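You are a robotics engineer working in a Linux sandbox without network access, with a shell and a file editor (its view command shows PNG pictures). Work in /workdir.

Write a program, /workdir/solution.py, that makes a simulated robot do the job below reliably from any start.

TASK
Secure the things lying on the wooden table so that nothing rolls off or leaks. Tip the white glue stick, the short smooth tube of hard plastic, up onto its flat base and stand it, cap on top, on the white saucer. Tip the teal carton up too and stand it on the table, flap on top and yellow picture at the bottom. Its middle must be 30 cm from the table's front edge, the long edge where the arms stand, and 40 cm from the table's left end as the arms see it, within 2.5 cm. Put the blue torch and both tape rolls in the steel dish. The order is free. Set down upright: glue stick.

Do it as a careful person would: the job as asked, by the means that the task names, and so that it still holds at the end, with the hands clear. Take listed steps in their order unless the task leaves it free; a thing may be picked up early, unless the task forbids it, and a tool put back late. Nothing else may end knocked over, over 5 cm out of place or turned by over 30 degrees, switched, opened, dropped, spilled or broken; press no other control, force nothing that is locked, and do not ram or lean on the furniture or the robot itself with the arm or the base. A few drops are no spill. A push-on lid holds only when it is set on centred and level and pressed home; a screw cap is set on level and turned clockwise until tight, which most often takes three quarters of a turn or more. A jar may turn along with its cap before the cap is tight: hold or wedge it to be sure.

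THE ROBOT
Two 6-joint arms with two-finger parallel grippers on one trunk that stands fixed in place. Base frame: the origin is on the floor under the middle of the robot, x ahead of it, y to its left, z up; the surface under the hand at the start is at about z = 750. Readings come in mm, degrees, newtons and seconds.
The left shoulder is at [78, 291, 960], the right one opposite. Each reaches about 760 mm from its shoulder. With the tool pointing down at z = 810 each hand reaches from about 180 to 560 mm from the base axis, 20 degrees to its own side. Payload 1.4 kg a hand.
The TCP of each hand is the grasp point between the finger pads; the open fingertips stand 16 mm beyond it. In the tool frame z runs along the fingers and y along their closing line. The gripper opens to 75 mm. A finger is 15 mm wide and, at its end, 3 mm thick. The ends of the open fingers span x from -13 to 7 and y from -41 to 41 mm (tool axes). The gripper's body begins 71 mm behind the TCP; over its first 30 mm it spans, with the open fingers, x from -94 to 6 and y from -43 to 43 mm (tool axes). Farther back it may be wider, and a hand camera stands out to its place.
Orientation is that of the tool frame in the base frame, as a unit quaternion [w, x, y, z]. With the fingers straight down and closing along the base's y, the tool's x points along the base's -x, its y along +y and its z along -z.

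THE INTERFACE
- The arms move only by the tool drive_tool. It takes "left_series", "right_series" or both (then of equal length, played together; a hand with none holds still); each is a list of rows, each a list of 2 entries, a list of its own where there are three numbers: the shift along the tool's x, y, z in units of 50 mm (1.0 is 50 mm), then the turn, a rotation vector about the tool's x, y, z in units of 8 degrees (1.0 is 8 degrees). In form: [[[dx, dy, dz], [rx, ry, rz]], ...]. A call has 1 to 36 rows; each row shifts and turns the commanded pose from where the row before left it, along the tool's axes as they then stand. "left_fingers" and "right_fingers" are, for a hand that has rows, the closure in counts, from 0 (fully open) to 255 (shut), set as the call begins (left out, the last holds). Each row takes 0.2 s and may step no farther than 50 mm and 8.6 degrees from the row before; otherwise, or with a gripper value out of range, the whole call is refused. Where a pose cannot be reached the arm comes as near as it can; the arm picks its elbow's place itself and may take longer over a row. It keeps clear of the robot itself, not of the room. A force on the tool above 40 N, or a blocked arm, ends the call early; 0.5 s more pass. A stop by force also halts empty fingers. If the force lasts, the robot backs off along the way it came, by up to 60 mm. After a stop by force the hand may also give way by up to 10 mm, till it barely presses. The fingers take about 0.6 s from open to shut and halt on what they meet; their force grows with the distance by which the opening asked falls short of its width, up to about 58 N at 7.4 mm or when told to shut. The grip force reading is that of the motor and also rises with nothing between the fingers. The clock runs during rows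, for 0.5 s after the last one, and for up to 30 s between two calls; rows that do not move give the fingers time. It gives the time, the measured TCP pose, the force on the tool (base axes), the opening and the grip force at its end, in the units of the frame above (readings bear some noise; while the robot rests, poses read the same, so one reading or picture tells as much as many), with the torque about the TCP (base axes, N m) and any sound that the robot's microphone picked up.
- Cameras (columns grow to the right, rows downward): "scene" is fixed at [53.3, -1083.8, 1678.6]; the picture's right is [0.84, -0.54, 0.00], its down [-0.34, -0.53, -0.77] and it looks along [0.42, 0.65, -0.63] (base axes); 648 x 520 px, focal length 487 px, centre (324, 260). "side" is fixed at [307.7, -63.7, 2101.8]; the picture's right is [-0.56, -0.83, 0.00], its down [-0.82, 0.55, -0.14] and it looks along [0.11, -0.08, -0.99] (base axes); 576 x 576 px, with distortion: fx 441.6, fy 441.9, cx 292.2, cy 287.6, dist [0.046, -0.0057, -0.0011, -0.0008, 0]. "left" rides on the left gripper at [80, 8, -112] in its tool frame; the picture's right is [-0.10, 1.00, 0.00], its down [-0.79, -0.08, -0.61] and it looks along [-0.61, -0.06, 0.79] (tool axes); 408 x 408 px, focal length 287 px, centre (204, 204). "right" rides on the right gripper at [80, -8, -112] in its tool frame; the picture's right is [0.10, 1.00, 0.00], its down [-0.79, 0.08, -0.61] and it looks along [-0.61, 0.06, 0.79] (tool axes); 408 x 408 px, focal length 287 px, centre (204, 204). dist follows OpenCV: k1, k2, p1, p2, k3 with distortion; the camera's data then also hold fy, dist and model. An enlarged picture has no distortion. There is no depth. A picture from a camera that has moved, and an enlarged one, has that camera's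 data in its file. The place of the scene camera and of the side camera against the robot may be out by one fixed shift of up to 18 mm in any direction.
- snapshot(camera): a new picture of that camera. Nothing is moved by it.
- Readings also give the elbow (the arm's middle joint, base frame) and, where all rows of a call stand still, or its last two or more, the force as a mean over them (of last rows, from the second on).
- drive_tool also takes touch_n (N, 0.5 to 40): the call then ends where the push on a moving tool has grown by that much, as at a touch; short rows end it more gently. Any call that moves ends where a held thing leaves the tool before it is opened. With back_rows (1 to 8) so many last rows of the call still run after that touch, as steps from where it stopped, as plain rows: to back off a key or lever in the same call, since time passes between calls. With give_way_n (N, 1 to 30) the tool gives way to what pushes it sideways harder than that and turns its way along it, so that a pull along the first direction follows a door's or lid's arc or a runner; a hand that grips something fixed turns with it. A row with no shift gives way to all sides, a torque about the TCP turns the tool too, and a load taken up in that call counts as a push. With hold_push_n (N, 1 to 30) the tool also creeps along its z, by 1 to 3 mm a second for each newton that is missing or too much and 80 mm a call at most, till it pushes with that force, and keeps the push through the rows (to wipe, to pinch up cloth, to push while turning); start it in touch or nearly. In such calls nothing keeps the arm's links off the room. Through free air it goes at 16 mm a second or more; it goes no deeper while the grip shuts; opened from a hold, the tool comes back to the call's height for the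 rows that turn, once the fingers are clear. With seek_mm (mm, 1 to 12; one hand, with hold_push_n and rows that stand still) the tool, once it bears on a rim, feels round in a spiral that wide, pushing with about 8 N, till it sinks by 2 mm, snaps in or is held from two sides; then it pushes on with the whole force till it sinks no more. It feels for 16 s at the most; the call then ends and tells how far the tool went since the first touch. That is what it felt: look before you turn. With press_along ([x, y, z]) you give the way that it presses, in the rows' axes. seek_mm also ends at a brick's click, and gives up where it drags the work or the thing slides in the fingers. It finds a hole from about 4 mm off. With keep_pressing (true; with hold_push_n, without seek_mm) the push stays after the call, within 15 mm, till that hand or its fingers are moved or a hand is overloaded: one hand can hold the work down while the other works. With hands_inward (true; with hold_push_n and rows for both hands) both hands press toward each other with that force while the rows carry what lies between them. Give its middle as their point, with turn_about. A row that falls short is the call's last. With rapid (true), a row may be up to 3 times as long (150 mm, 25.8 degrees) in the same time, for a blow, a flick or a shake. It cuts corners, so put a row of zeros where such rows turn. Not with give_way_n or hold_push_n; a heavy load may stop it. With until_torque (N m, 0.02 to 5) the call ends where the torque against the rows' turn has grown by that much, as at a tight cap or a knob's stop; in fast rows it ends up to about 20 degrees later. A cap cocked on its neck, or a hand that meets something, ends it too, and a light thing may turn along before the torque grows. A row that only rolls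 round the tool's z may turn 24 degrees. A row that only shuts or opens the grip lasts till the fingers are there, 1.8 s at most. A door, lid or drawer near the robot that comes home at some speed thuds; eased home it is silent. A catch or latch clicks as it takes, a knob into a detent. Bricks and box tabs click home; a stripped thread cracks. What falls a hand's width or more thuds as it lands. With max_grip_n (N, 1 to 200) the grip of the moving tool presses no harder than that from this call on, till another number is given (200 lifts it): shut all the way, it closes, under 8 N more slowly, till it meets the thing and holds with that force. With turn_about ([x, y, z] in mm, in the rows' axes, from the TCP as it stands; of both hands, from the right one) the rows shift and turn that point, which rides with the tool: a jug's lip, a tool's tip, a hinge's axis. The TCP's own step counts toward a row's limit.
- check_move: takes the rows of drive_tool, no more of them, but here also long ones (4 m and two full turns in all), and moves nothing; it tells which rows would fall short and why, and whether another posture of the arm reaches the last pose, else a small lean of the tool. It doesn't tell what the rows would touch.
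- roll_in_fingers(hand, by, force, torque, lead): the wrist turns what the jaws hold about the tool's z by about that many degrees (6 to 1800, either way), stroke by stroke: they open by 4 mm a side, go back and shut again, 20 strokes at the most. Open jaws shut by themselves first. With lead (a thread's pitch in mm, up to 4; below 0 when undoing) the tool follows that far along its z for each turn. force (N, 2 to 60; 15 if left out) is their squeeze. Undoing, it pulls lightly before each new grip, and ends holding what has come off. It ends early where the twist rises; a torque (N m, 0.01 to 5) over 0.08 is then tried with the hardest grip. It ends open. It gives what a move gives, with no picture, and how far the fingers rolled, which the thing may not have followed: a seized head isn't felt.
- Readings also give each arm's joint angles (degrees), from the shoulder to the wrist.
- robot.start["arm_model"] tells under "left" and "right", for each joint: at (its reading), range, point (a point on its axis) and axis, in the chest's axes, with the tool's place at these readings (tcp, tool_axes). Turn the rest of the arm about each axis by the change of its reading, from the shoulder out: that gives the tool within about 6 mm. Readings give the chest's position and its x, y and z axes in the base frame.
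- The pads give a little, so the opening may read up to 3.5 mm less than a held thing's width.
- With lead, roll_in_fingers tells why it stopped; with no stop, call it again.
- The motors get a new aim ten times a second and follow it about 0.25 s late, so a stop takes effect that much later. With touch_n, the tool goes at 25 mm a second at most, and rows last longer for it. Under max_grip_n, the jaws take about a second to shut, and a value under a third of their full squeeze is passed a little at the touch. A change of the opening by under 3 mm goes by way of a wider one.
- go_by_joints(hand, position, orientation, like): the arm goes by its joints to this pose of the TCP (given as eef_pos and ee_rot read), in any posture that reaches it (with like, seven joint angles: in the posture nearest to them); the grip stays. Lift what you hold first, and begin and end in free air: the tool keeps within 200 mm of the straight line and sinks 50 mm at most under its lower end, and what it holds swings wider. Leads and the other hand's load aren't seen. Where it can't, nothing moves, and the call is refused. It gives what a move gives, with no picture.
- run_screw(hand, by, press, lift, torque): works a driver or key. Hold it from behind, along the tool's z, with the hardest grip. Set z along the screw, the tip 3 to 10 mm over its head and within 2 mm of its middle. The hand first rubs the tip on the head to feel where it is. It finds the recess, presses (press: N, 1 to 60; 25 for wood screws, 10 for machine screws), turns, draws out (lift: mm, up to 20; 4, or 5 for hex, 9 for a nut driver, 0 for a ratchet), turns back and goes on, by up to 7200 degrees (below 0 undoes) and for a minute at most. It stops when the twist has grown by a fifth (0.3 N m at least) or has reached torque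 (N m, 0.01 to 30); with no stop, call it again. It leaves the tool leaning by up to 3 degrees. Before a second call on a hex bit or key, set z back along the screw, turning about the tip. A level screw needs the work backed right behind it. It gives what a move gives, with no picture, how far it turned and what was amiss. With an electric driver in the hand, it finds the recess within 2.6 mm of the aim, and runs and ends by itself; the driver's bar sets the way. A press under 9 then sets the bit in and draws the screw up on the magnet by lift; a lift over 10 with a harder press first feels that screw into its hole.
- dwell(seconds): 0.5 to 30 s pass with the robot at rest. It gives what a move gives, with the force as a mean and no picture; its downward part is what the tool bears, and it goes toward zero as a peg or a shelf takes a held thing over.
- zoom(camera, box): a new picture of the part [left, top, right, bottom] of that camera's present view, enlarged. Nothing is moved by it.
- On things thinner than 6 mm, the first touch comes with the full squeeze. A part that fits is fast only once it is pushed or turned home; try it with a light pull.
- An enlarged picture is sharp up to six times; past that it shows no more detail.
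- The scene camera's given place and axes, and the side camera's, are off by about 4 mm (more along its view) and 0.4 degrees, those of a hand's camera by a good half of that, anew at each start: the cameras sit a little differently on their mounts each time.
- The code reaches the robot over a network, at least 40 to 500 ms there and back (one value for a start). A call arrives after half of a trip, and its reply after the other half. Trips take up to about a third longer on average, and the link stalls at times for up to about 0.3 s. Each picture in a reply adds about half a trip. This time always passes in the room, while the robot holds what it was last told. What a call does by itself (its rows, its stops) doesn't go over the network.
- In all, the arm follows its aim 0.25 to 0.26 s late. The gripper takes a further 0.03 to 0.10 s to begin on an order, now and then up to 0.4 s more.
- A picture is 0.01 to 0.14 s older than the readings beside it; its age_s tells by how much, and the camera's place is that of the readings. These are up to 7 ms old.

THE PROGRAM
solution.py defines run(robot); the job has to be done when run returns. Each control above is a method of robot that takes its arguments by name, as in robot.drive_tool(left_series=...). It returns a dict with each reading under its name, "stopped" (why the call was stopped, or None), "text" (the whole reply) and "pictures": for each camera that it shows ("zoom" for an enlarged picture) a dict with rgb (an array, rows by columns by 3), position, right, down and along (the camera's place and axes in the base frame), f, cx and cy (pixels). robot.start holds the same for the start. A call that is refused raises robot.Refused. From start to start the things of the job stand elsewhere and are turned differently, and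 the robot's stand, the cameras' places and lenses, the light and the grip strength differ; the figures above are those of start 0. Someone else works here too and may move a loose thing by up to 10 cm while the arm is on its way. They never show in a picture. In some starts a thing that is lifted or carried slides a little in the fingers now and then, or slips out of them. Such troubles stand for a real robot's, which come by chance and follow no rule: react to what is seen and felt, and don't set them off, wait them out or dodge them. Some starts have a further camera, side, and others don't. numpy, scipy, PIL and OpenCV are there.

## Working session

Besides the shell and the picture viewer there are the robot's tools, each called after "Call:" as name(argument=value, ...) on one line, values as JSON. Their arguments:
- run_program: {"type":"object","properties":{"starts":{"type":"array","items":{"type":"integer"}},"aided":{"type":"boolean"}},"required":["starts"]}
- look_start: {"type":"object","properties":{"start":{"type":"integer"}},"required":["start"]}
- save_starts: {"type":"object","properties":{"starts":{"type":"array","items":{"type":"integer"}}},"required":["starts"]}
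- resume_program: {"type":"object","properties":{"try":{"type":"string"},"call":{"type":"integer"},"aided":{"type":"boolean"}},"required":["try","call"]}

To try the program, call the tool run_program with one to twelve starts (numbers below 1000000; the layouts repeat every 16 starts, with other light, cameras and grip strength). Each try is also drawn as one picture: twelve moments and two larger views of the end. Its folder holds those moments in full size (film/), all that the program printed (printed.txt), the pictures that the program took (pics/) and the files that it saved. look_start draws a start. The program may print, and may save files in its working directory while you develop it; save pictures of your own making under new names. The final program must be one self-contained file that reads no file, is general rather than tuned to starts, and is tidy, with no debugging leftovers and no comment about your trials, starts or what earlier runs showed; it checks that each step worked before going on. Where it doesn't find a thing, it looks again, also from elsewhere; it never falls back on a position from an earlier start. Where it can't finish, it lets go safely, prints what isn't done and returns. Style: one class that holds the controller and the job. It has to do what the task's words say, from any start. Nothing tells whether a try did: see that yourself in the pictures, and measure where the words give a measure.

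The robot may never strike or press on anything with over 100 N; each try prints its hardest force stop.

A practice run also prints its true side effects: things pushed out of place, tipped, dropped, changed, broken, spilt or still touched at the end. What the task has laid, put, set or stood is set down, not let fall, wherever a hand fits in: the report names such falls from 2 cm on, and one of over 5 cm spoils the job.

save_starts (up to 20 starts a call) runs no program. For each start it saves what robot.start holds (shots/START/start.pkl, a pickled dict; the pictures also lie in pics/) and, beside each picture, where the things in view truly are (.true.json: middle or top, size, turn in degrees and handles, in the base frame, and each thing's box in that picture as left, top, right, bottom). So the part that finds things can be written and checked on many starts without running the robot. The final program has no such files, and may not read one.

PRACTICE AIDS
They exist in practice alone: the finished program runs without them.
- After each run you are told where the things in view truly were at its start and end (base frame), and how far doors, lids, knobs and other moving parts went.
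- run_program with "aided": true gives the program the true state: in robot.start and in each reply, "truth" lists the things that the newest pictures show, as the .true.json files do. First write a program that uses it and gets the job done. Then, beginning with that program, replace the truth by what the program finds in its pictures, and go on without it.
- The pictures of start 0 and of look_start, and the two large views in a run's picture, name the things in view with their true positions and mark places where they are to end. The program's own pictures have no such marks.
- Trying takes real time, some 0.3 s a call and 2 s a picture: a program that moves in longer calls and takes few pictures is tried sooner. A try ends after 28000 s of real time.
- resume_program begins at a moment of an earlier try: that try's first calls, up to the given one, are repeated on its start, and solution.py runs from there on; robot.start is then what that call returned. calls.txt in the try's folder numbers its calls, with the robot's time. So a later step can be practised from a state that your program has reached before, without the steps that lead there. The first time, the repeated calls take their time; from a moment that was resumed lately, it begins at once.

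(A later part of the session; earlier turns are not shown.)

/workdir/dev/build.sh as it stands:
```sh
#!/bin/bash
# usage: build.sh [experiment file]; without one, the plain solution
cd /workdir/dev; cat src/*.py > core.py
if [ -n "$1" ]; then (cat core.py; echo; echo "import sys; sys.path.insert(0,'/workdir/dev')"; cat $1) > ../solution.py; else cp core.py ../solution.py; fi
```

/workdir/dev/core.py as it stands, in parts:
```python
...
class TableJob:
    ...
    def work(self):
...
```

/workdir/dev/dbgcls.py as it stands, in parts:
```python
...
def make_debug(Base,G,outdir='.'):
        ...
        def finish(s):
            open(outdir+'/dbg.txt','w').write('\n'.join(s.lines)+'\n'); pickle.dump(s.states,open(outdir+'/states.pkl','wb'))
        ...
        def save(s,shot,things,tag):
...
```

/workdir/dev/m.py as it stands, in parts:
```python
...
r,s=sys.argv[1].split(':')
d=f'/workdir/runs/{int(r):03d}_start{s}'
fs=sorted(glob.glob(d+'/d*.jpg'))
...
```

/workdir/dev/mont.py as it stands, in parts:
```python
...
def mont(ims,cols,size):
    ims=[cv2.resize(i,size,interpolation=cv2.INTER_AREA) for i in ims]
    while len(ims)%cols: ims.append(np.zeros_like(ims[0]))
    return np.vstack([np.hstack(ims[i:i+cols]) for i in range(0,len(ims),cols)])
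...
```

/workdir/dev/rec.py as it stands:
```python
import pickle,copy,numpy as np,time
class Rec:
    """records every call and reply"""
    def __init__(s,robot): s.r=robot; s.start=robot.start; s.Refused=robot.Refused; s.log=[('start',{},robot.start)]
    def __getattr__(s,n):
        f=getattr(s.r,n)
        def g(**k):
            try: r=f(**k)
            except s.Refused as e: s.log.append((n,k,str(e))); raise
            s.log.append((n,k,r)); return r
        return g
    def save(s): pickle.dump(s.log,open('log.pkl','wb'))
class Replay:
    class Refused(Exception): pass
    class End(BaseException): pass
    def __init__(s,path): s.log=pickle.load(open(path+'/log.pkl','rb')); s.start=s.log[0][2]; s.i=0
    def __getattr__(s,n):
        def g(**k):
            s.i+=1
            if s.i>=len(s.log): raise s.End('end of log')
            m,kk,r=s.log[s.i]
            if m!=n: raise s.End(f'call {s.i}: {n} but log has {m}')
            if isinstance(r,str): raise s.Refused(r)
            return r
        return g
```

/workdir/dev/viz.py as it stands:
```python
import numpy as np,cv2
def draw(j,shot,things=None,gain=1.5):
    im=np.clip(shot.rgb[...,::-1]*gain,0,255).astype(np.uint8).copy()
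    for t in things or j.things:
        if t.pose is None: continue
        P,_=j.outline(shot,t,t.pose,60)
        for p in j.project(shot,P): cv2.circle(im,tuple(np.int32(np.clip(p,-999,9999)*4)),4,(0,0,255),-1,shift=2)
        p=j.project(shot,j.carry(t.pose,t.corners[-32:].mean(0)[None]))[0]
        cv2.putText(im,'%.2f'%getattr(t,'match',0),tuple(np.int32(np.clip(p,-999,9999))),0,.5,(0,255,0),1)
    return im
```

Call:
run_program(starts=[100,101,102,103,104,105])

```text
start 100: the program ran to its end; ended at 527 s after 224 calls; force stops 0; side effects: none; picture: runs/017_start100/film.png
truly, at the start (base frame, mm): glue stick middle [314.0, 168.0, 760.0], turned -90.0 degrees; saucer top [533.0, 203.0, 755.0], turned 8.0 degrees; cough syrup carton middle [400.0, 51.0, 771.0], turned 0.0 degrees; table top top [715.0, -200.0, 750.0], turned -90.0 degrees; pocket torch middle [398.0, 359.0, 767.0], turned -27.0 degrees; dressing dish top [411.0, -116.0, 754.0], turned -9.0 degrees; plaster tape roll middle [327.0, 122.0, 762.0], turned 4.0 degrees; plaster tape roll middle [296.0, -14.0, 762.0], turned 3.0 degrees; steel dressing dish middle [411.0, -116.0, 769.0], turned -9.0 degrees; glue stick cap middle [282.0, 168.0, 760.0], turned -90.0 degrees; torch switch middle [400.0, 358.0, 784.0], slid to 0.0 (shut 0.0, open 8.0); carton flap middle [400.0, 123.0, 771.0], turned to -0.0 degrees (shut 0.0, open 88.0); saucer middle [533.0, 203.0, 759.0], turned 8.0 degrees; long wrapped bandage middle [566.0, -216.0, 762.0]
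truly, at the end (base frame, mm): glue stick middle [537.0, 209.0, 791.0], turned 120.0 degrees; saucer top [533.0, 203.0, 755.0], turned 8.0 degrees; cough syrup carton middle [550.0, -1.0, 821.0], turned 170.0 degrees; table top top [715.0, -200.0, 750.0], turned -90.0 degrees; pocket torch middle [411.0, -107.0, 771.0], turned -8.0 degrees; dressing dish top [411.0, -117.0, 754.0], turned -8.0 degrees; plaster tape roll middle [382.0, -136.0, 766.0], turned -43.0 degrees; plaster tape roll middle [432.0, -144.0, 766.0], turned -9.0 degrees
truly, parts that move: torch switch slides from 0 (shut) to 8 (open) mm: 0 at the start, 0 to 0 on the way, -0 at the end; carton flap turns from 0 (shut) to 88 (open) degrees: -0 at the start, -0 to -0 on the way, -0 at the end; clear case lid turns from 0 (shut) to 95 (open) degrees: -0 at the start, -0 to -0 on the way, -0 at the end; red latch turns from 0 (shut) to 70 (open) degrees: 0 at the start, 0 to 0 on the way, 0 at the end
All is done.

start 101: the program ran to its end; ended at 707 s after 326 calls; force stops 0; side effects: none; picture: runs/017_start101/film.png
truly, at the start (base frame, mm): glue stick middle [313.0, 118.0, 760.0], turned -90.0 degrees; saucer top [543.0, 140.0, 755.0], turned -179.0 degrees; cough syrup carton middle [400.0, 1.0, 771.0], turned 0.0 degrees; table top top [715.0, -250.0, 750.0], turned -90.0 degrees; pocket torch middle [366.0, 204.0, 767.0], turned 0.0 degrees; dressing dish top [364.0, -257.0, 754.0], turned 82.0 degrees; plaster tape roll middle [275.0, 43.0, 762.0], turned 98.0 degrees; plaster tape roll middle [332.0, -63.0, 762.0], turned 73.0 degrees; torch switch middle [369.0, 204.0, 784.0], slid to 0.0 (shut 0.0, open 8.0); glue stick cap middle [281.0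, 118.0, 760.0], turned -90.0 degrees; carton flap middle [400.0, 73.0, 771.0], turned to -0.0 degrees (shut 0.0, open 88.0); steel dressing dish middle [364.0, -257.0, 769.0], turned 82.0 degrees; saucer middle [543.0, 140.0, 759.0], turned -179.0 degrees; long wrapped bandage middle [566.0, -266.0, 762.0]
truly, at the end (base frame, mm): glue stick middle [546.0, 142.0, 791.0], turned 101.0 degrees; saucer top [543.0, 140.0, 755.0], turned -179.0 degrees; cough syrup carton middle [558.0, -54.0, 821.0], turned -130.0 degrees; table top top [715.0, -250.0, 750.0], turned -90.0 degrees; pocket torch middle [356.0, -264.0, 771.0], turned 80.0 degrees; dressing dish top [364.0, -262.0, 754.0], turned 76.0 degrees; plaster tape roll middle [384.0, -286.0, 770.0], turned 95.0 degrees; plaster tape roll middle [393.0, -244.0, 766.0], turned 76.0 degrees
truly, parts that move: torch switch slides from 0 (shut) to 8 (open) mm: 0 at the start, 0 to 0 on the way, 0 at the end; carton flap turns from 0 (shut) to 88 (open) degrees: -0 at the start, -0 to -0 on the way, -0 at the end; clear case lid turns from 0 (shut) to 95 (open) degrees: -0 at the start, -0 to -0 on the way, -0 at the end; red latch turns from 0 (shut) to 70 (open) degrees: 0 at the start, 0 to 0 on the way, 0 at the end; first-aid box lid turns from 0 (shut) to 90 (open) degrees: -0 at the start, -0 to -0 on the way, -0 at the end
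All is done.

start 102: the program ran to its end; ended at 582 s after 256 calls; force stops 0; side effects: none; picture: runs/017_start102/film.png
truly, at the start (base frame, mm): glue stick middle [363.0, 168.0, 760.0], turned -90.0 degrees; saucer top [623.0, 219.0, 755.0], turned -45.0 degrees; cough syrup carton middle [450.0, 51.0, 771.0], turned 0.0 degrees; table top top [765.0, -200.0, 750.0], turned -90.0 degrees; pocket torch middle [392.0, 330.0, 767.0], turned 161.0 degrees; dressing dish top [439.0, -253.0, 754.0], turned -165.0 degrees; plaster tape roll middle [360.0, 42.0, 762.0], turned -31.0 degrees; plaster tape roll middle [321.0, -116.0, 762.0], turned -16.0 degrees; glue stick cap middle [331.0, 168.0, 760.0], turned -90.0 degrees; carton flap middle [450.0, 123.0, 771.0], turned to -0.0 degrees (shut 0.0, open 88.0); torch switch middle [390.0, 330.0, 784.0], slid to 0.0 (shut 0.0, open 8.0); steel dressing dish middle [439.0, -253.0, 769.0], turned -165.0 degrees; saucer middle [623.0, 219.0, 759.0], turned -45.0 degrees; long wrapped bandage middle [616.0, -216.0, 762.0]
truly, at the end (base frame, mm): glue stick middle [620.0, 225.0, 791.0], turned 27.0 degrees; saucer top [623.0, 219.0, 755.0], turned -45.0 degrees; cough syrup carton middle [599.0, 0.0, 821.0], turned -180.0 degrees; table top top [765.0, -200.0, 750.0], turned -90.0 degrees; pocket torch middle [439.0, -245.0, 771.0], turned -167.0 degrees; dressing dish top [438.0, -257.0, 754.0], turned -166.0 degrees; plaster tape roll middle [470.0, -271.0, 766.0], turned -13.0 degrees; plaster tape roll middle [417.0, -286.0, 766.0], turned -160.0 degrees
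truly, parts that move: carton flap turns from 0 (shut) to 88 (open) degrees: -0 at the start, -0 to -0 on the way, -0 at the end; torch switch slides from 0 (shut) to 8 (open) mm: 0 at the start, 0 to 0.8 on the way, 0.8 at the end; red latch turns from 0 (shut) to 70 (open) degrees: 0 at the start, 0 to 0 on the way, 0 at the end; clear case lid turns from 0 (shut) to 95 (open) degrees: -0 at the start, -0 to -0 on the way, -0 at the end; first-aid box lid turns from 0 (shut) to 90 (open) degrees: -0 at the start, -0 to -0 on the way, -0 at the end
All is done.

start 103: the program ran to its end; ended at 648 s after 315 calls; force stops 0; side effects: none; picture: runs/017_start103/film.png
truly, at the start (base frame, mm): glue stick middle [414.0, 118.0, 760.0], turned -90.0 degrees; saucer top [631.0, 123.0, 755.0], turned 6.0 degrees; cough syrup carton middle [500.0, 1.0, 771.0], turned 0.0 degrees; table top top [815.0, -250.0, 750.0], turned -90.0 degrees; pocket torch middle [527.0, 241.0, 767.0], turned 16.0 degrees; dressing dish top [465.0, -264.0, 754.0], turned -72.0 degrees; plaster tape roll middle [382.0, 35.0, 762.0], turned 65.0 degrees; plaster tape roll middle [385.0, -69.0, 762.0], turned 138.0 degrees; glue stick cap middle [382.0, 118.0, 760.0], turned -90.0 degrees; steel dressing dish middle [465.0, -264.0, 769.0], turned -72.0 degrees; carton flap middle [500.0, 73.0, 771.0], turned to -0.0 degrees (shut 0.0, open 88.0); torch switch middle [530.0, 241.0, 784.0], slid to 0.0 (shut 0.0, open 8.0); saucer middle [631.0, 123.0, 759.0], turned 6.0 degrees
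truly, at the end (base frame, mm): glue stick middle [627.0, 118.0, 791.0], turned 18.0 degrees; saucer top [631.0, 123.0, 755.0], turned 6.0 degrees; cough syrup carton middle [650.0, -57.0, 821.0], turned -140.0 degrees; table top top [815.0, -250.0, 750.0], turned -90.0 degrees; pocket torch middle [476.0, -259.0, 771.0], turned 111.0 degrees; dressing dish top [465.0, -264.0, 754.0], turned -72.0 degrees; plaster tape roll middle [437.0, -250.0, 766.0], turned -66.0 degrees; plaster tape roll middle [454.0, -299.0, 766.0], turned 28.0 degrees
truly, parts that move: carton flap turns from 0 (shut) to 88 (open) degrees: -0 at the start, -0 to -0 on the way, -0 at the end; torch switch slides from 0 (shut) to 8 (open) mm: 0 at the start, 0 to 0.9 on the way, 0.9 at the end; red latch turns from 0 (shut) to 70 (open) degrees: 0 at the start, 0 to 0 on the way, 0 at the end; clear case lid turns from 0 (shut) to 95 (open) degrees: -0 at the start, -0 to -0 on the way, -0 at the end; first-aid box lid turns from 0 (shut) to 90 (open) degrees: -0 at the start, -0 to -0 on the way, -0 at the end
All is done.

start 104: the program ran to its end; ended at 1703 s after 864 calls; force stops 0; side effects: none; picture: runs/017_start104/film.png
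truly, at the start (base frame, mm): glue stick middle [314.0, 68.0, 760.0], turned -90.0 degrees; saucer top [569.0, 51.0, 755.0], turned -176.0 degrees; cough syrup carton middle [400.0, -49.0, 771.0], turned 0.0 degrees; table top top [715.0, -300.0, 750.0], turned -90.0 degrees; pocket torch middle [454.0, 213.0, 767.0], turned 123.0 degrees; dressing dish top [412.0, -321.0, 754.0], turned 1.0 degrees; plaster tape roll middle [321.0, -71.0, 762.0], turned 63.0 degrees; plaster tape roll middle [271.0, -250.0, 762.0], turned 155.0 degrees; glue stick cap middle [282.0, 68.0, 760.0], turned -90.0 degrees; carton flap middle [400.0, 23.0, 771.0], turned to -0.0 degrees (shut 0.0, open 88.0); steel dressing dish middle [412.0, -321.0, 769.0], turned 1.0 degrees; torch switch middle [452.0, 215.0, 784.0], slid to 0.0 (shut 0.0, open 8.0); long wrapped bandage middle [566.0, -316.0, 762.0]; saucer middle [569.0, 51.0, 759.0], turned -176.0 degrees; torn foil wrapper middle [662.0, -369.0, 753.0]; paper scrap middle [628.0, -433.0, 754.0]
truly, at the end (base frame, mm): glue stick middle [314.0, 68.0, 760.0], turned -90.0 degrees; saucer top [569.0, 51.0, 755.0], turned -176.0 degrees; cough syrup carton middle [400.0, -49.0, 771.0], turned 0.0 degrees; table top top [715.0, -300.0, 750.0], turned -90.0 degrees; pocket torch middle [409.0, -315.0, 771.0], turned 4.0 degrees; dressing dish top [412.0, -326.0, 754.0], turned 5.0 degrees; plaster tape roll middle [389.0, -350.0, 766.0], turned 162.0 degrees; plaster tape roll middle [252.0, -248.0, 762.0], turned 120.0 degrees
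truly, parts that move: carton flap turns from 0 (shut) to 88 (open) degrees: -0 at the start, -0 to -0 on the way, -0 at the end; torch switch slides from 0 (shut) to 8 (open) mm: 0 at the start, 0 to 0 on the way, -0 at the end; red latch turns from 0 (shut) to 70 (open) degrees: 0 at the start, 0 to 0 on the way, 0 at the end; clear case lid turns from 0 (shut) to 95 (open) degrees: -0 at the start, -0 to -0 on the way, -0 at the end
Trouble: the tape roll doesn't come to rest where it should.
Trouble: the tape roll doesn't come to rest where it should.
Trouble: the tape roll doesn't come to rest where it should.
Trouble: the tape roll doesn't come to rest where it should.
Trouble: the tape roll doesn't come to rest where it should.
Trouble: the tape roll doesn't come to rest where it should.
Trouble: the tape roll doesn't come to rest where it should.
Trouble: the tape roll doesn't come to rest where it should.
Trouble: the tape roll doesn't come to rest where it should.
Trouble: the tape roll doesn't come to rest where it should.
Trouble: the tape roll doesn't come to rest where it should.
Trouble: the tape roll doesn't come to rest where it should.
Trouble: the tape roll doesn't come to rest where it should.
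Trouble: the tape roll doesn't come to rest where it should.
Trouble: the tape roll doesn't come to rest where it should.
Trouble: the tape roll doesn't come to rest where it should.
Trouble: the tape roll doesn't come to rest where it should.
Trouble: the tape roll doesn't come to rest where it should.
Trouble: the tape roll doesn't come to rest where it should.
Not done: tape roll, tape roll, carton, glue stick.

start 105: the program ran to its end; ended at 545 s after 255 calls; force stops 0; side effects: none; picture: runs/017_start105/film.png
truly, at the start (base frame, mm): glue stick middle [364.0, 168.0, 760.0], turned -90.0 degrees; saucer top [575.0, 172.0, 755.0], turned -87.0 degrees; cough syrup carton middle [450.0, 51.0, 771.0], turned 0.0 degrees; table top top [765.0, -200.0, 750.0], turned -90.0 degrees; pocket torch middle [422.0, 305.0, 767.0], turned -106.0 degrees; dressing dish top [492.0, -276.0, 754.0], turned -79.0 degrees; plaster tape roll middle [349.0, 20.0, 762.0], turned 32.0 degrees; plaster tape roll middle [357.0, 90.0, 762.0], turned -140.0 degrees; glue stick cap middle [332.0, 168.0, 760.0], turned -90.0 degrees; torch switch middle [422.0, 302.0, 784.0], slid to 0.0 (shut 0.0, open 8.0); carton flap middle [450.0, 123.0, 771.0], turned to -0.0 degrees (shut 0.0, open 88.0); saucer middle [575.0, 172.0, 759.0], turned -87.0 degrees; steel dressing dish middle [492.0, -276.0, 769.0], turned -79.0 degrees
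truly, at the end (base frame, mm): glue stick middle [581.0, 164.0, 791.0], turned 19.0 degrees; saucer top [575.0, 172.0, 755.0], turned -87.0 degrees; cough syrup carton middle [598.0, 4.0, 821.0], turned -170.0 degrees; table top top [765.0, -200.0, 750.0], turned -90.0 degrees; pocket torch middle [502.0, -273.0, 771.0], turned -78.0 degrees; dressing dish top [492.0, -277.0, 754.0], turned -79.0 degrees; plaster tape roll middle [465.0, -253.0, 766.0], turned -69.0 degrees; plaster tape roll middle [474.0, -306.0, 766.0], turned 100.0 degrees
truly, parts that move: torch switch slides from 0 (shut) to 8 (open) mm: 0 at the start, 0 to 0 on the way, 0 at the end; carton flap turns from 0 (shut) to 88 (open) degrees: -0 at the start, -0 to -0 on the way, -0 at the end; red latch turns from 0 (shut) to 70 (open) degrees: 0 at the start, 0 to 0 on the way, 0 at the end; clear case lid turns from 0 (shut) to 95 (open) degrees: -0 at the start, -0 to -0 on the way, -0 at the end; first-aid box lid turns from 0 (shut) to 90 (open) degrees: -0 at the start, -0 to -0 on the way, -0 at the end
All is done.
```

View /workdir/runs/017_start104/film.png

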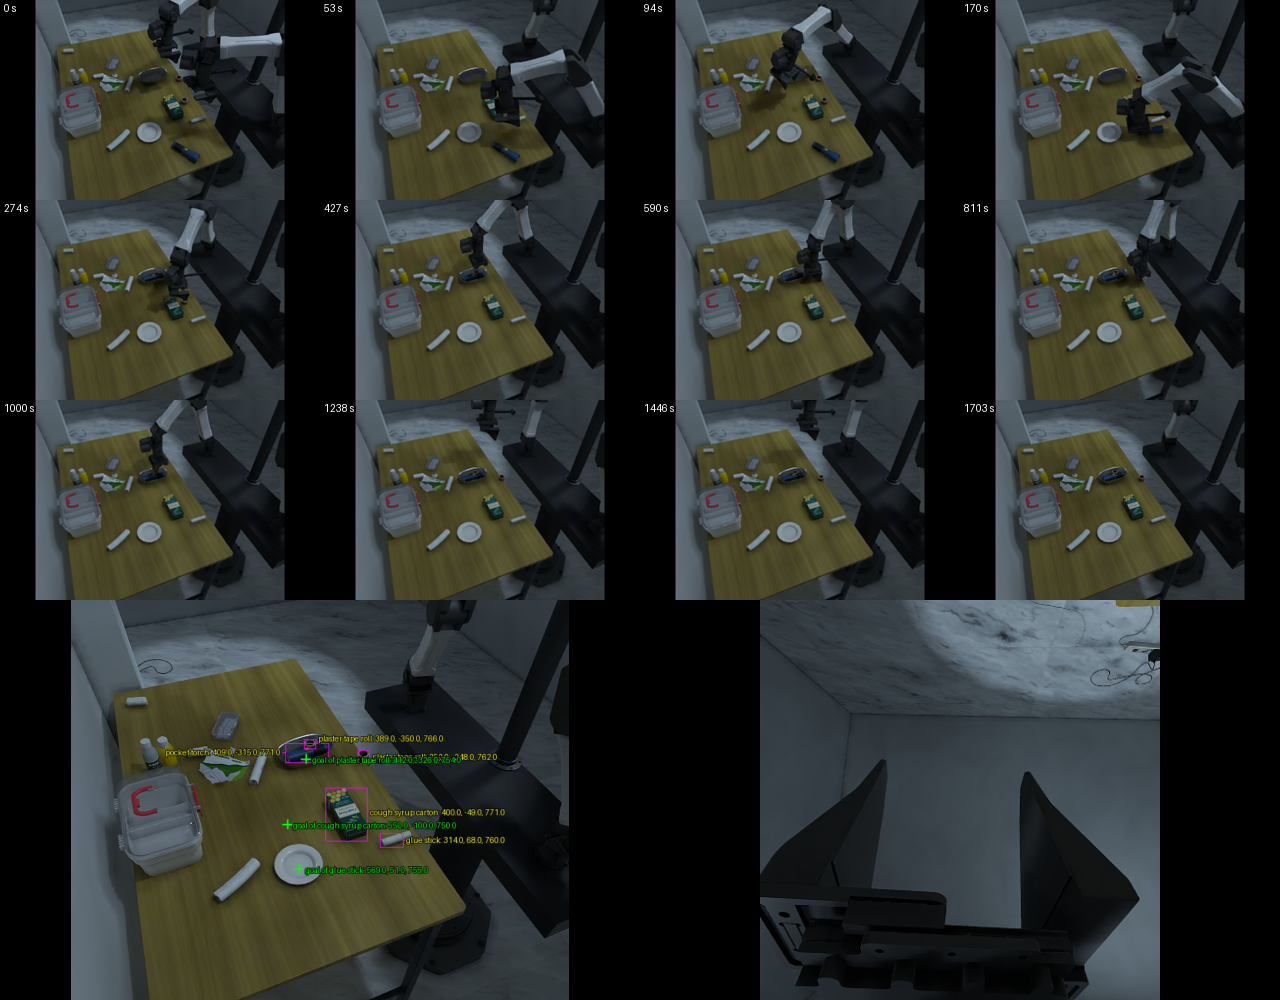

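```bash
cd /workdir/runs/017_start104; ls; sed -n 85,215p calls.txt | cut -c1-170
```

```text
calls.txt
film
film.png
pics
printed.txt
solution.py
85 213.6 s drive_tool
86 214.8 s drive_tool
87 216.1 s drive_tool
88 218.1 s drive_tool
89 220.0 s drive_tool
90 221.4 s drive_tool
91 229.0 s drive_tool
92 229.1 s zoom
93 231.4 s drive_tool
94 232.7 s drive_tool
95 234.1 s drive_tool
96 235.4 s drive_tool
97 236.7 s drive_tool
98 237.9 s drive_tool
99 239.2 s drive_tool
100 240.4 s drive_tool
101 241.7 s drive_tool
102 243.0 s drive_tool
103 244.4 s drive_tool
104 246.2 s drive_tool
105 247.7 s drive_tool
106 249.9 s drive_tool
107 250.1 s zoom
108 254.3 s drive_tool
109 255.2 s go_by_joints
110 260.0 s drive_tool
111 260.2 s zoom
112 260.5 s zoom
113 260.8 s zoom
114 261.2 s zoom
115 270.2 s drive_tool
116 273.7 s drive_tool
117 273.9 s zoom
118 276.0 s drive_tool
119 277.3 s drive_tool
120 278.7 s drive_tool
121 280.2 s drive_tool
122 281.4 s drive_tool
123 282.7 s drive_tool
124 283.9 s drive_tool
125 286.6 s drive_tool
126 288.4 s drive_tool
127 293.6 s drive_tool
128 293.8 s zoom
129 295.9 s drive_tool
130 297.3 s drive_tool
131 298.8 s drive_tool
132 300.0 s drive_tool
133 301.3 s drive_tool
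134 302.5 s drive_tool
135 303.8 s drive_tool
136 305.0 s drive_tool
137 306.5 s drive_tool
138 308.3 s drive_tool
139 309.8 s drive_tool
140 314.4 s drive_tool
141 314.5 s zoom
142 319.1 s drive_tool
143 320.0 s go_by_joints
144 325.0 s drive_tool
145 325.2 s zoom
146 325.5 s zoom
147 325.8 s zoom
148 326.1 s zoom
149 335.5 s drive_tool
150 339.1 s drive_tool
151 339.2 s zoom
152 341.3 s drive_tool
153 342.5 s drive_tool
154 343.8 s drive_tool
155 345.3 s drive_tool
156 346.7 s drive_tool
157 348.0 s drive_tool
158 349.3 s drive_tool
159 350.5 s drive_tool
160 353.2 s drive_tool
161 355.2 s drive_tool
162 358.2 s drive_tool
163 358.3 s zoom
164 360.5 s drive_tool
165 361.8 s drive_tool
166 363.1 s drive_tool
167 364.9 s drive_tool
168 368.1 s drive_tool
169 369.6 s drive_tool
170 370.8 s drive_tool
171 372.1 s drive_tool
172 373.3 s drive_tool
173 374.6 s drive_tool
174 375.9 s drive_tool
175 377.3 s drive_tool
176 378.8 s drive_tool
177 380.8 s drive_tool
178 382.3 s drive_tool
179 385.7 s drive_tool
180 386.6 s go_by_joints
181 391.4 s drive_tool
182 391.6 s zoom
183 391.9 s zoom
184 392.2 s zoom
185 392.6 s zoom
186 401.4 s drive_tool
187 405.1 s drive_tool
188 405.3 s zoom
189 407.6 s drive_tool
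190 408.8 s drive_tool
191 410.3 s drive_tool
192 411.8 s drive_tool
193 413.0 s drive_tool
194 414.3 s drive_tool
195 416.9 s drive_tool
196 419.0 s drive_tool
197 426.5 s drive_tool
198 426.6 s zoom
199 428.8 s drive_tool
200 430.2 s drive_tool
201 431.5 s drive_tool
202 433.4 s drive_tool
203 440.7 s drive_tool
204 442.2 s drive_tool
205 443.7 s drive_tool
206 444.9 s drive_tool
207 446.2 s drive_tool
208 447.5 s drive_tool
209 448.8 s drive_tool
210 450.1 s drive_tool
211 451.7 s drive_tool
212 453.1 s drive_tool
213 455.2 s drive_tool
214 456.6 s drive_tool
215 460.6 s drive_tool
```

```bash
cd /workdir/dev; cat mont.py; python3 - <<'EOF'
import cv2,sys,numpy as np
from mont import mont
ims=[]
for n in (107,128,141,151,163,198):
    im=cv2.imread(f'/workdir/runs/017_start104/pics/{n:03d}_zoom.png'); im=np.uint8(np.clip(im*1.6,0,255)); cv2.putText(im,str(n),(4,20),0,.7,(0,255,255),2); ims.append(im)
cv2.imwrite('/workdir/pics/t.png',mont(ims,3,(600,600)))
EOF
```

```text
import pickle, numpy as np, cv2, sys
def mont(ims,cols,size):
    ims=[cv2.resize(i,size,interpolation=cv2.INTER_AREA) for i in ims]
    while len(ims)%cols: ims.append(np.zeros_like(ims[0]))
    return np.vstack([np.hstack(ims[i:i+cols]) for i in range(0,len(ims),cols)])
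if __name__=='__main__':
  for cam in ('scene','side','left','right'):
    for h in (0,1):
        ims=[]
        for s in range(8*h,8*h+8):
            d=pickle.load(open(f'shots/{s}/start.pkl','rb'))
            if cam in d['pictures']:
                im=d['pictures'][cam]['rgb'][:,:,::-1].copy()
                cv2.putText(im,str(s),(5,25),0,0.9,(0,255,255),2); ims.append(im)
        sz={'scene':(648,520),'side':(576,576)}.get(cam,(408,408))
        cv2.imwrite(f'pics/m_{cam}{h}.png',mont(ims,3 if cam in('scene','side') else 4,sz))[ WARN:0@0.043] global loadsave.cpp:275 findDecoder imread_('/workdir/runs/017_start104/pics/107_zoom.png'): can't open/read file: check file path/integrity
Traceback (most recent call last):
  File "<stdin>", line 5, in <module>
TypeError: unsupported operand type(s) for *: 'NoneType' and 'float'
```

View /workdir/pics/t.png

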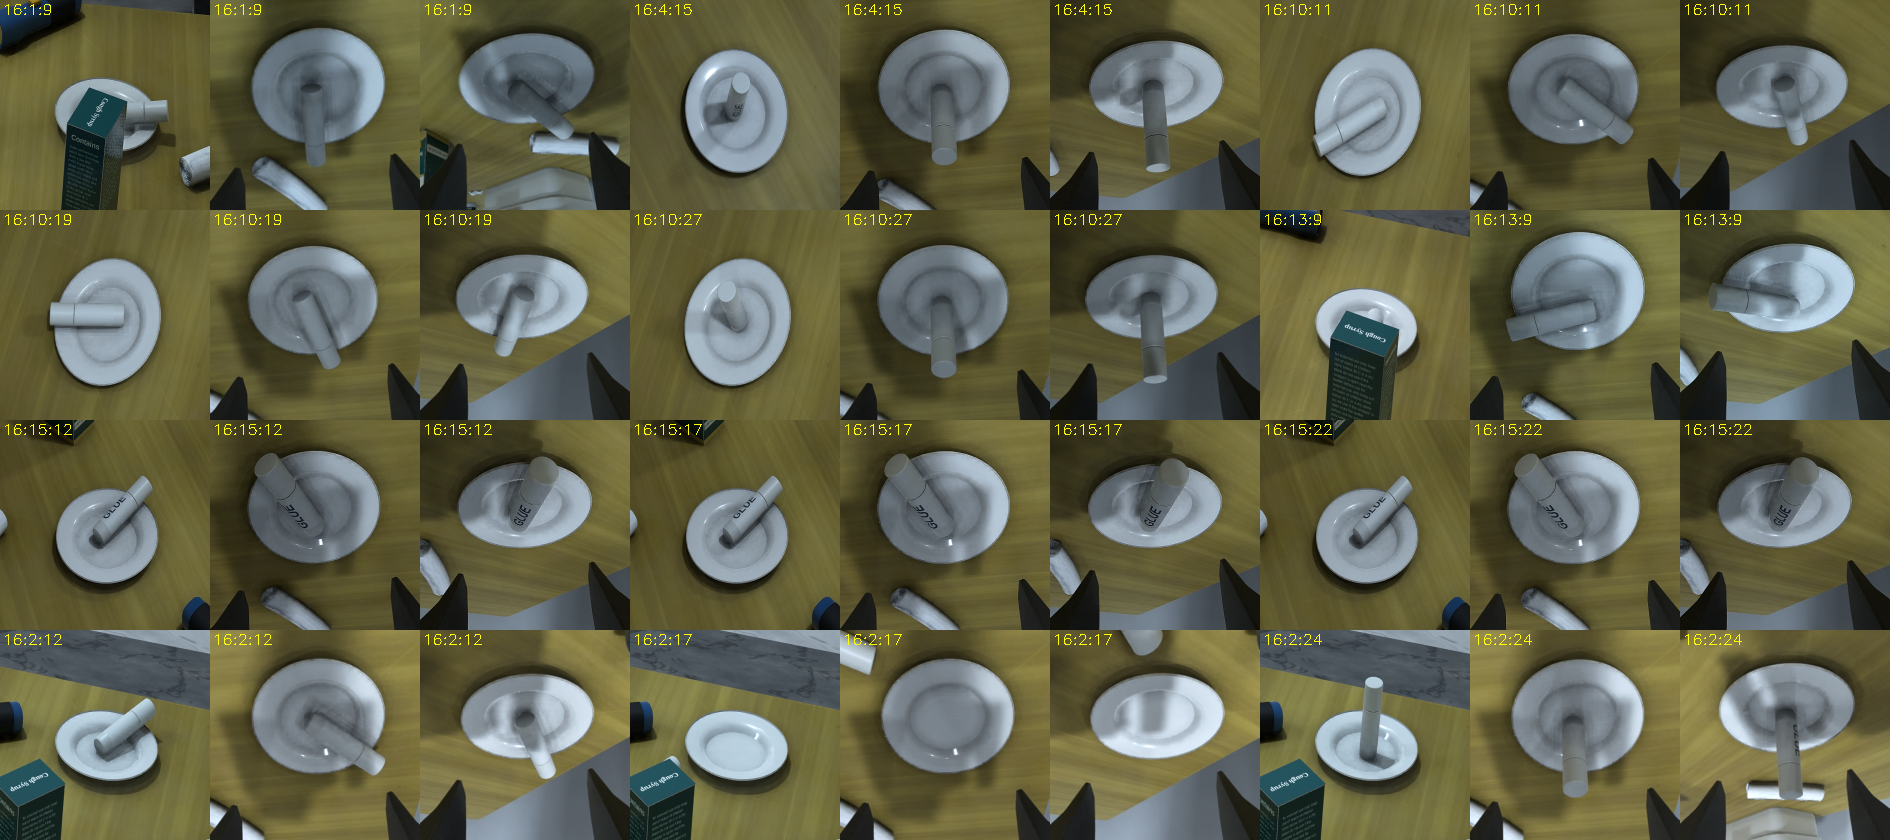

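```bash
cd /workdir/dev; ls ../runs/017_start104/pics/*.png | xargs -n1 basename | tr '\n' ' ' | cut -c1-1200; head -12 ../runs/017_start104/calls.txt; grep zoom ../runs/017_start104/calls.txt | head -60 | awk '{printf $1" "}'
```

```text
000_left.png 000_right.png 000_scene.png 000_side.png 007_zoom.png 008_zoom.png 009_zoom.png 010_zoom.png 014_zoom.png 017_zoom.png 020_zoom.png 023_zoom.png 026_zoom.png 029_zoom.png 035_zoom.png 038_zoom.png 041_zoom.png 044_zoom.png 047_zoom.png 050_zoom.png 053_zoom.png 055_zoom.png 056_zoom.png 057_zoom.png 061_zoom.png 078_zoom.png 095_zoom.png 096_zoom.png 097_zoom.png 098_zoom.png 102_zoom.png 118_zoom.png 135_zoom.png 140_zoom.png 141_zoom.png 142_zoom.png 143_zoom.png 146_zoom.png 159_zoom.png 173_zoom.png 178_zoom.png 179_zoom.png 180_zoom.png 181_zoom.png 185_zoom.png 198_zoom.png 218_zoom.png 219_zoom.png 220_zoom.png 221_zoom.png 225_zoom.png 236_zoom.png 257_zoom.png 258_zoom.png 259_zoom.png 260_zoom.png 264_zoom.png 274_zoom.png 297_zoom.png 298_zoom.png 299_zoom.png 300_zoom.png 303_zoom.png 315_zoom.png 335_zoom.png 336_zoom.png 337_zoom.png 338_zoom.png 341_zoom.png 352_zoom.png 374_zoom.png 375_zoom.png 376_zoom.png 377_zoom.png 380_zoom.png 391_zoom.png 414_zoom.png 415_zoom.png 416_zoom.png 417_zoom.png 421_zoom.png 431_zoom.png 452_zoom.png 453_zoom.png 454_zoom.png 455_zoom.png 458_zoom.png 469_zoom.png 489_zoom.png 490_zoom.png 492_zoom.png 493_zoom.png 49
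1 1.4 s go_by_joints
2 6.2 s drive_tool
3 7.4 s go_by_joints
4 12.3 s drive_tool
5 12.5 s zoom
6 12.9 s zoom
7 13.2 s zoom
8 13.5 s zoom
9 19.0 s drive_tool
10 21.9 s drive_tool
11 22.0 s zoom
12 28.6 s drive_tool
5 6 7 8 11 13 15 17 19 21 25 27 29 31 33 35 37 38 39 40 43 57 72 73 74 75 78 92 107 111 112 113 114 117 128 141 145 146 147 148 151 163 182 183 184 185 188 198 218 219 220 221 224 234 255 256 257 258 261 272 
```

```bash
cd /workdir/dev; cat > mp.py <<'EOF'
# montage of a plain run's pictures by call number: mp.py RUN:START n...
import cv2,sys,glob,numpy as np
from mont import mont
r,s=sys.argv[1].split(':'); d=f'/workdir/runs/{int(r):03d}_start{s}'
calls=[int(l.split()[0]) for l in open(d+'/calls.txt') if 'zoom' in l]
fs=sorted(glob.glob(d+'/pics/*_zoom.png'),key=lambda f:int(f.split('/')[-1].split('_')[0])); F=dict(zip(calls,fs))
ims=[]
for n in map(int,sys.argv[2:]):
    im=cv2.imread(F[n]); im=np.uint8(np.clip(im*1.6,0,255)); cv2.putText(im,str(n),(4,20),0,.7,(0,255,255),2); ims.append(im)
cols=min(len(ims),3 if len(ims)<=6 else 4); sz=min(1800//cols,600)
cv2.imwrite('/workdir/pics/t.png',mont(ims,cols,(sz,sz)))
EOF
python3 mp.py 17:104 107 128 141 151 163 198
```

```text
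(no output)
```

View /workdir/pics/t.png

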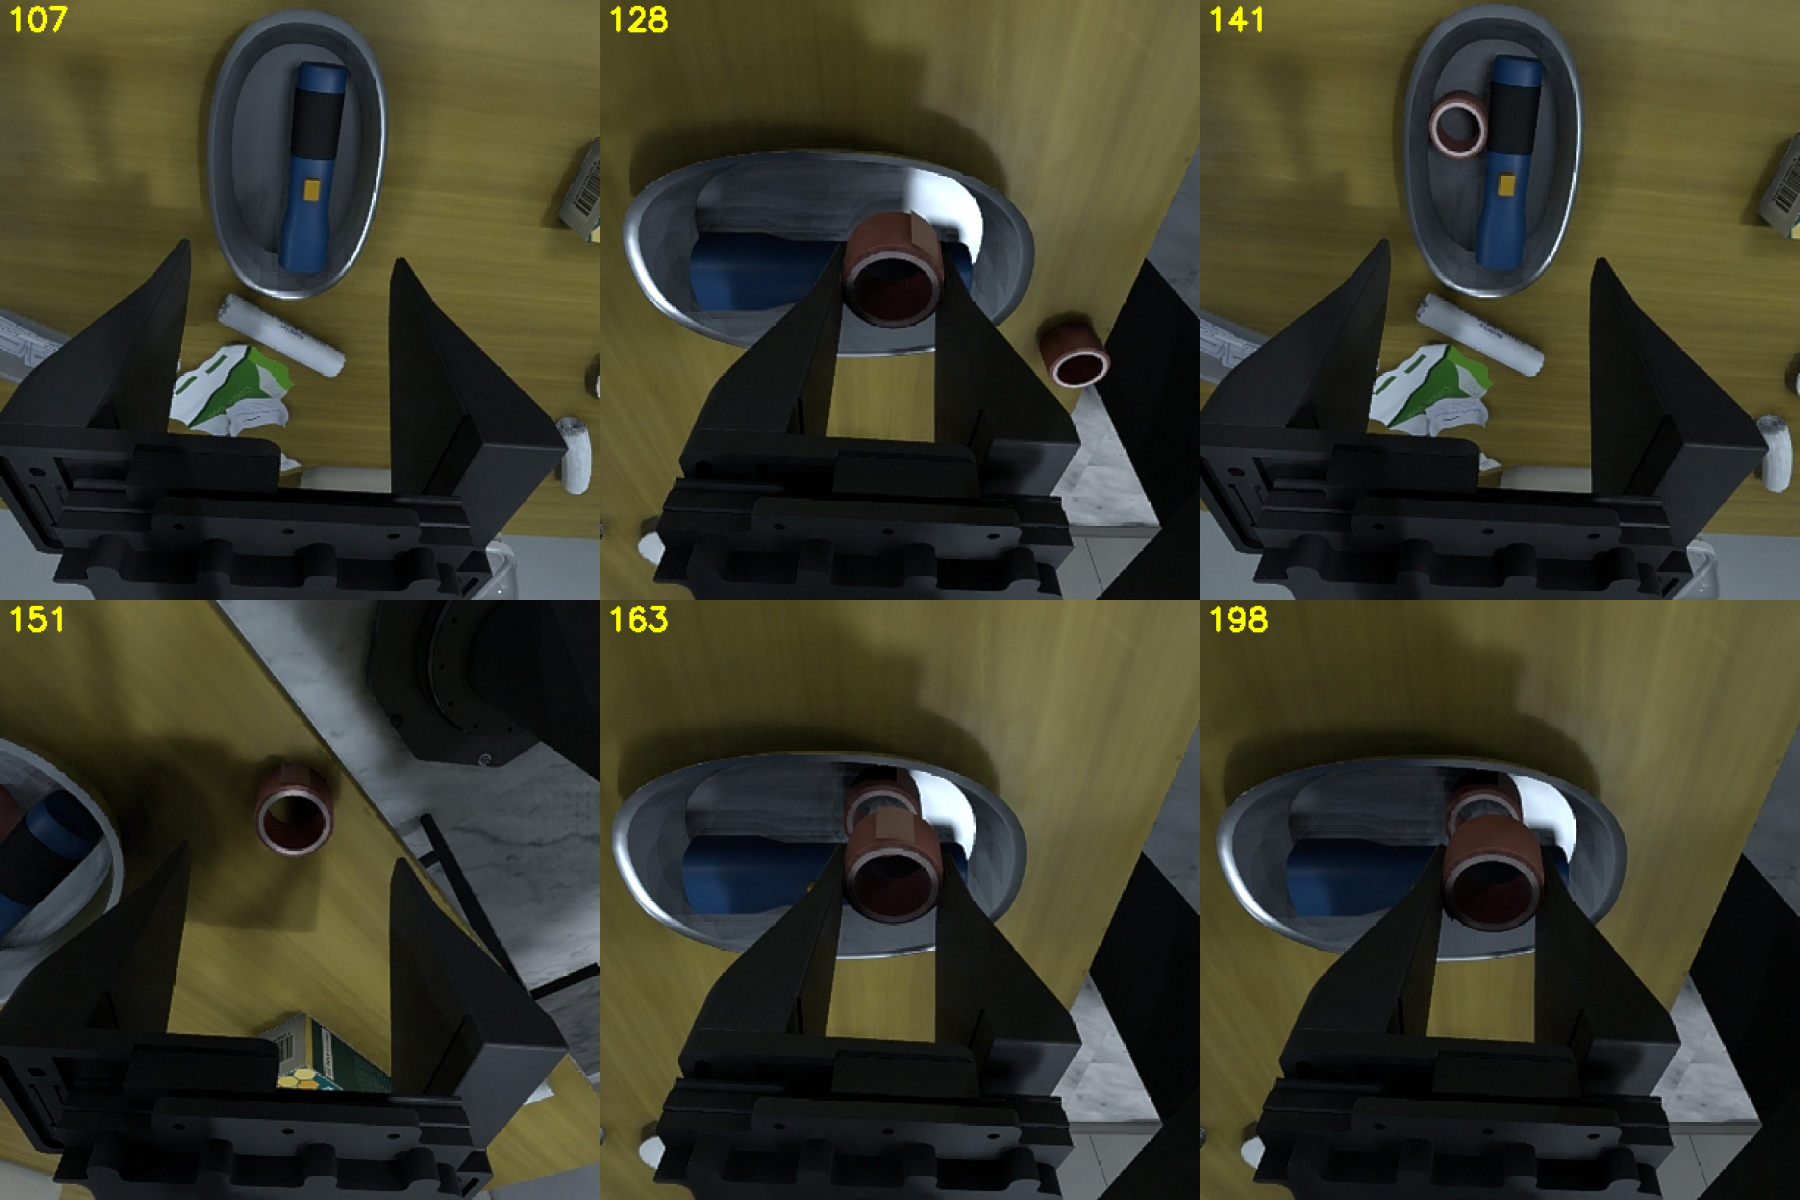

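```bash
cd /workdir/dev; cat > dbg5.py <<'EOF'
from rec import Rec
from dbgcls import make_debug
MOST_MOVES=4
def run(robot):
    import traceback
    R=Rec(robot); j=make_debug(TableJob,globals())(R)
    j.heldpic=lambda *a: None
    try: j.work()
    except Exception: print(traceback.format_exc()[-900:])
    finally: R.save(); j.finish()
EOF
./build.sh dbg5.py
```

```text
(no output)
```

Call:
run_program(starts=[104], aided=true)

```text
start 104: the program ran to its end; ended at 356 s after 161 calls; force stops 0; side effects: none; picture: runs/018_start104/film.png
truly, at the start (base frame, mm): glue stick middle [314.0, 68.0, 760.0], turned -90.0 degrees; saucer top [569.0, 51.0, 755.0], turned -176.0 degrees; cough syrup carton middle [400.0, -49.0, 771.0], turned 0.0 degrees; table top top [715.0, -300.0, 750.0], turned -90.0 degrees; pocket torch middle [454.0, 213.0, 767.0], turned 123.0 degrees; dressing dish top [412.0, -321.0, 754.0], turned 1.0 degrees; plaster tape roll middle [321.0, -71.0, 762.0], turned 63.0 degrees; plaster tape roll middle [271.0, -250.0, 762.0], turned 155.0 degrees; glue stick cap middle [282.0, 68.0, 760.0], turned -90.0 degrees; carton flap middle [400.0, 23.0, 771.0], turned to -0.0 degrees (shut 0.0, open 88.0); steel dressing dish middle [412.0, -321.0, 769.0], turned 1.0 degrees; torch switch middle [452.0, 215.0, 784.0], slid to 0.0 (shut 0.0, open 8.0); long wrapped bandage middle [566.0, -316.0, 762.0]; saucer middle [569.0, 51.0, 759.0], turned -176.0 degrees; torn foil wrapper middle [662.0, -369.0, 753.0]; paper scrap middle [628.0, -433.0, 754.0]
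truly, at the end (base frame, mm): glue stick middle [314.0, 68.0, 760.0], turned -90.0 degrees; saucer top [569.0, 51.0, 755.0], turned -176.0 degrees; cough syrup carton middle [400.0, -49.0, 771.0], turned 0.0 degrees; table top top [715.0, -300.0, 750.0], turned -90.0 degrees; pocket torch middle [409.0, -330.0, 771.0], turned -2.0 degrees; dressing dish top [412.0, -320.0, 754.0], turned 0.0 degrees; plaster tape roll middle [385.0, -298.0, 766.0], turned -47.0 degrees; plaster tape roll middle [271.0, -250.0, 762.0], turned 155.0 degrees
truly, parts that move: carton flap turns from 0 (shut) to 88 (open) degrees: -0 at the start, -0 to -0 on the way, -0 at the end; torch switch slides from 0 (shut) to 8 (open) mm: 0 at the start, 0 to 3.5 on the way, 3.5 at the end; red latch turns from 0 (shut) to 70 (open) degrees: 0 at the start, 0 to 0 on the way, 0 at the end; clear case lid turns from 0 (shut) to 95 (open) degrees: -0 at the start, -0 to -0 on the way, -0 at the end
corner [247.8 293.4 750. ] -0.08 sights 12
torch l stop v0.89 lean 2>2 [378. 113. 767.]
Trouble: the torch isn't where it was.
torch l stop v0.86 lean 8>8 [378. 113. 767.]
torch r goal v1.41 lean 13>13 [ 411. -341.  771.]
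tape  r goal v1.32 lean 5>5 [ 382. -305.  769.]
Not done: tape roll, tape roll, carton, glue stick.
```

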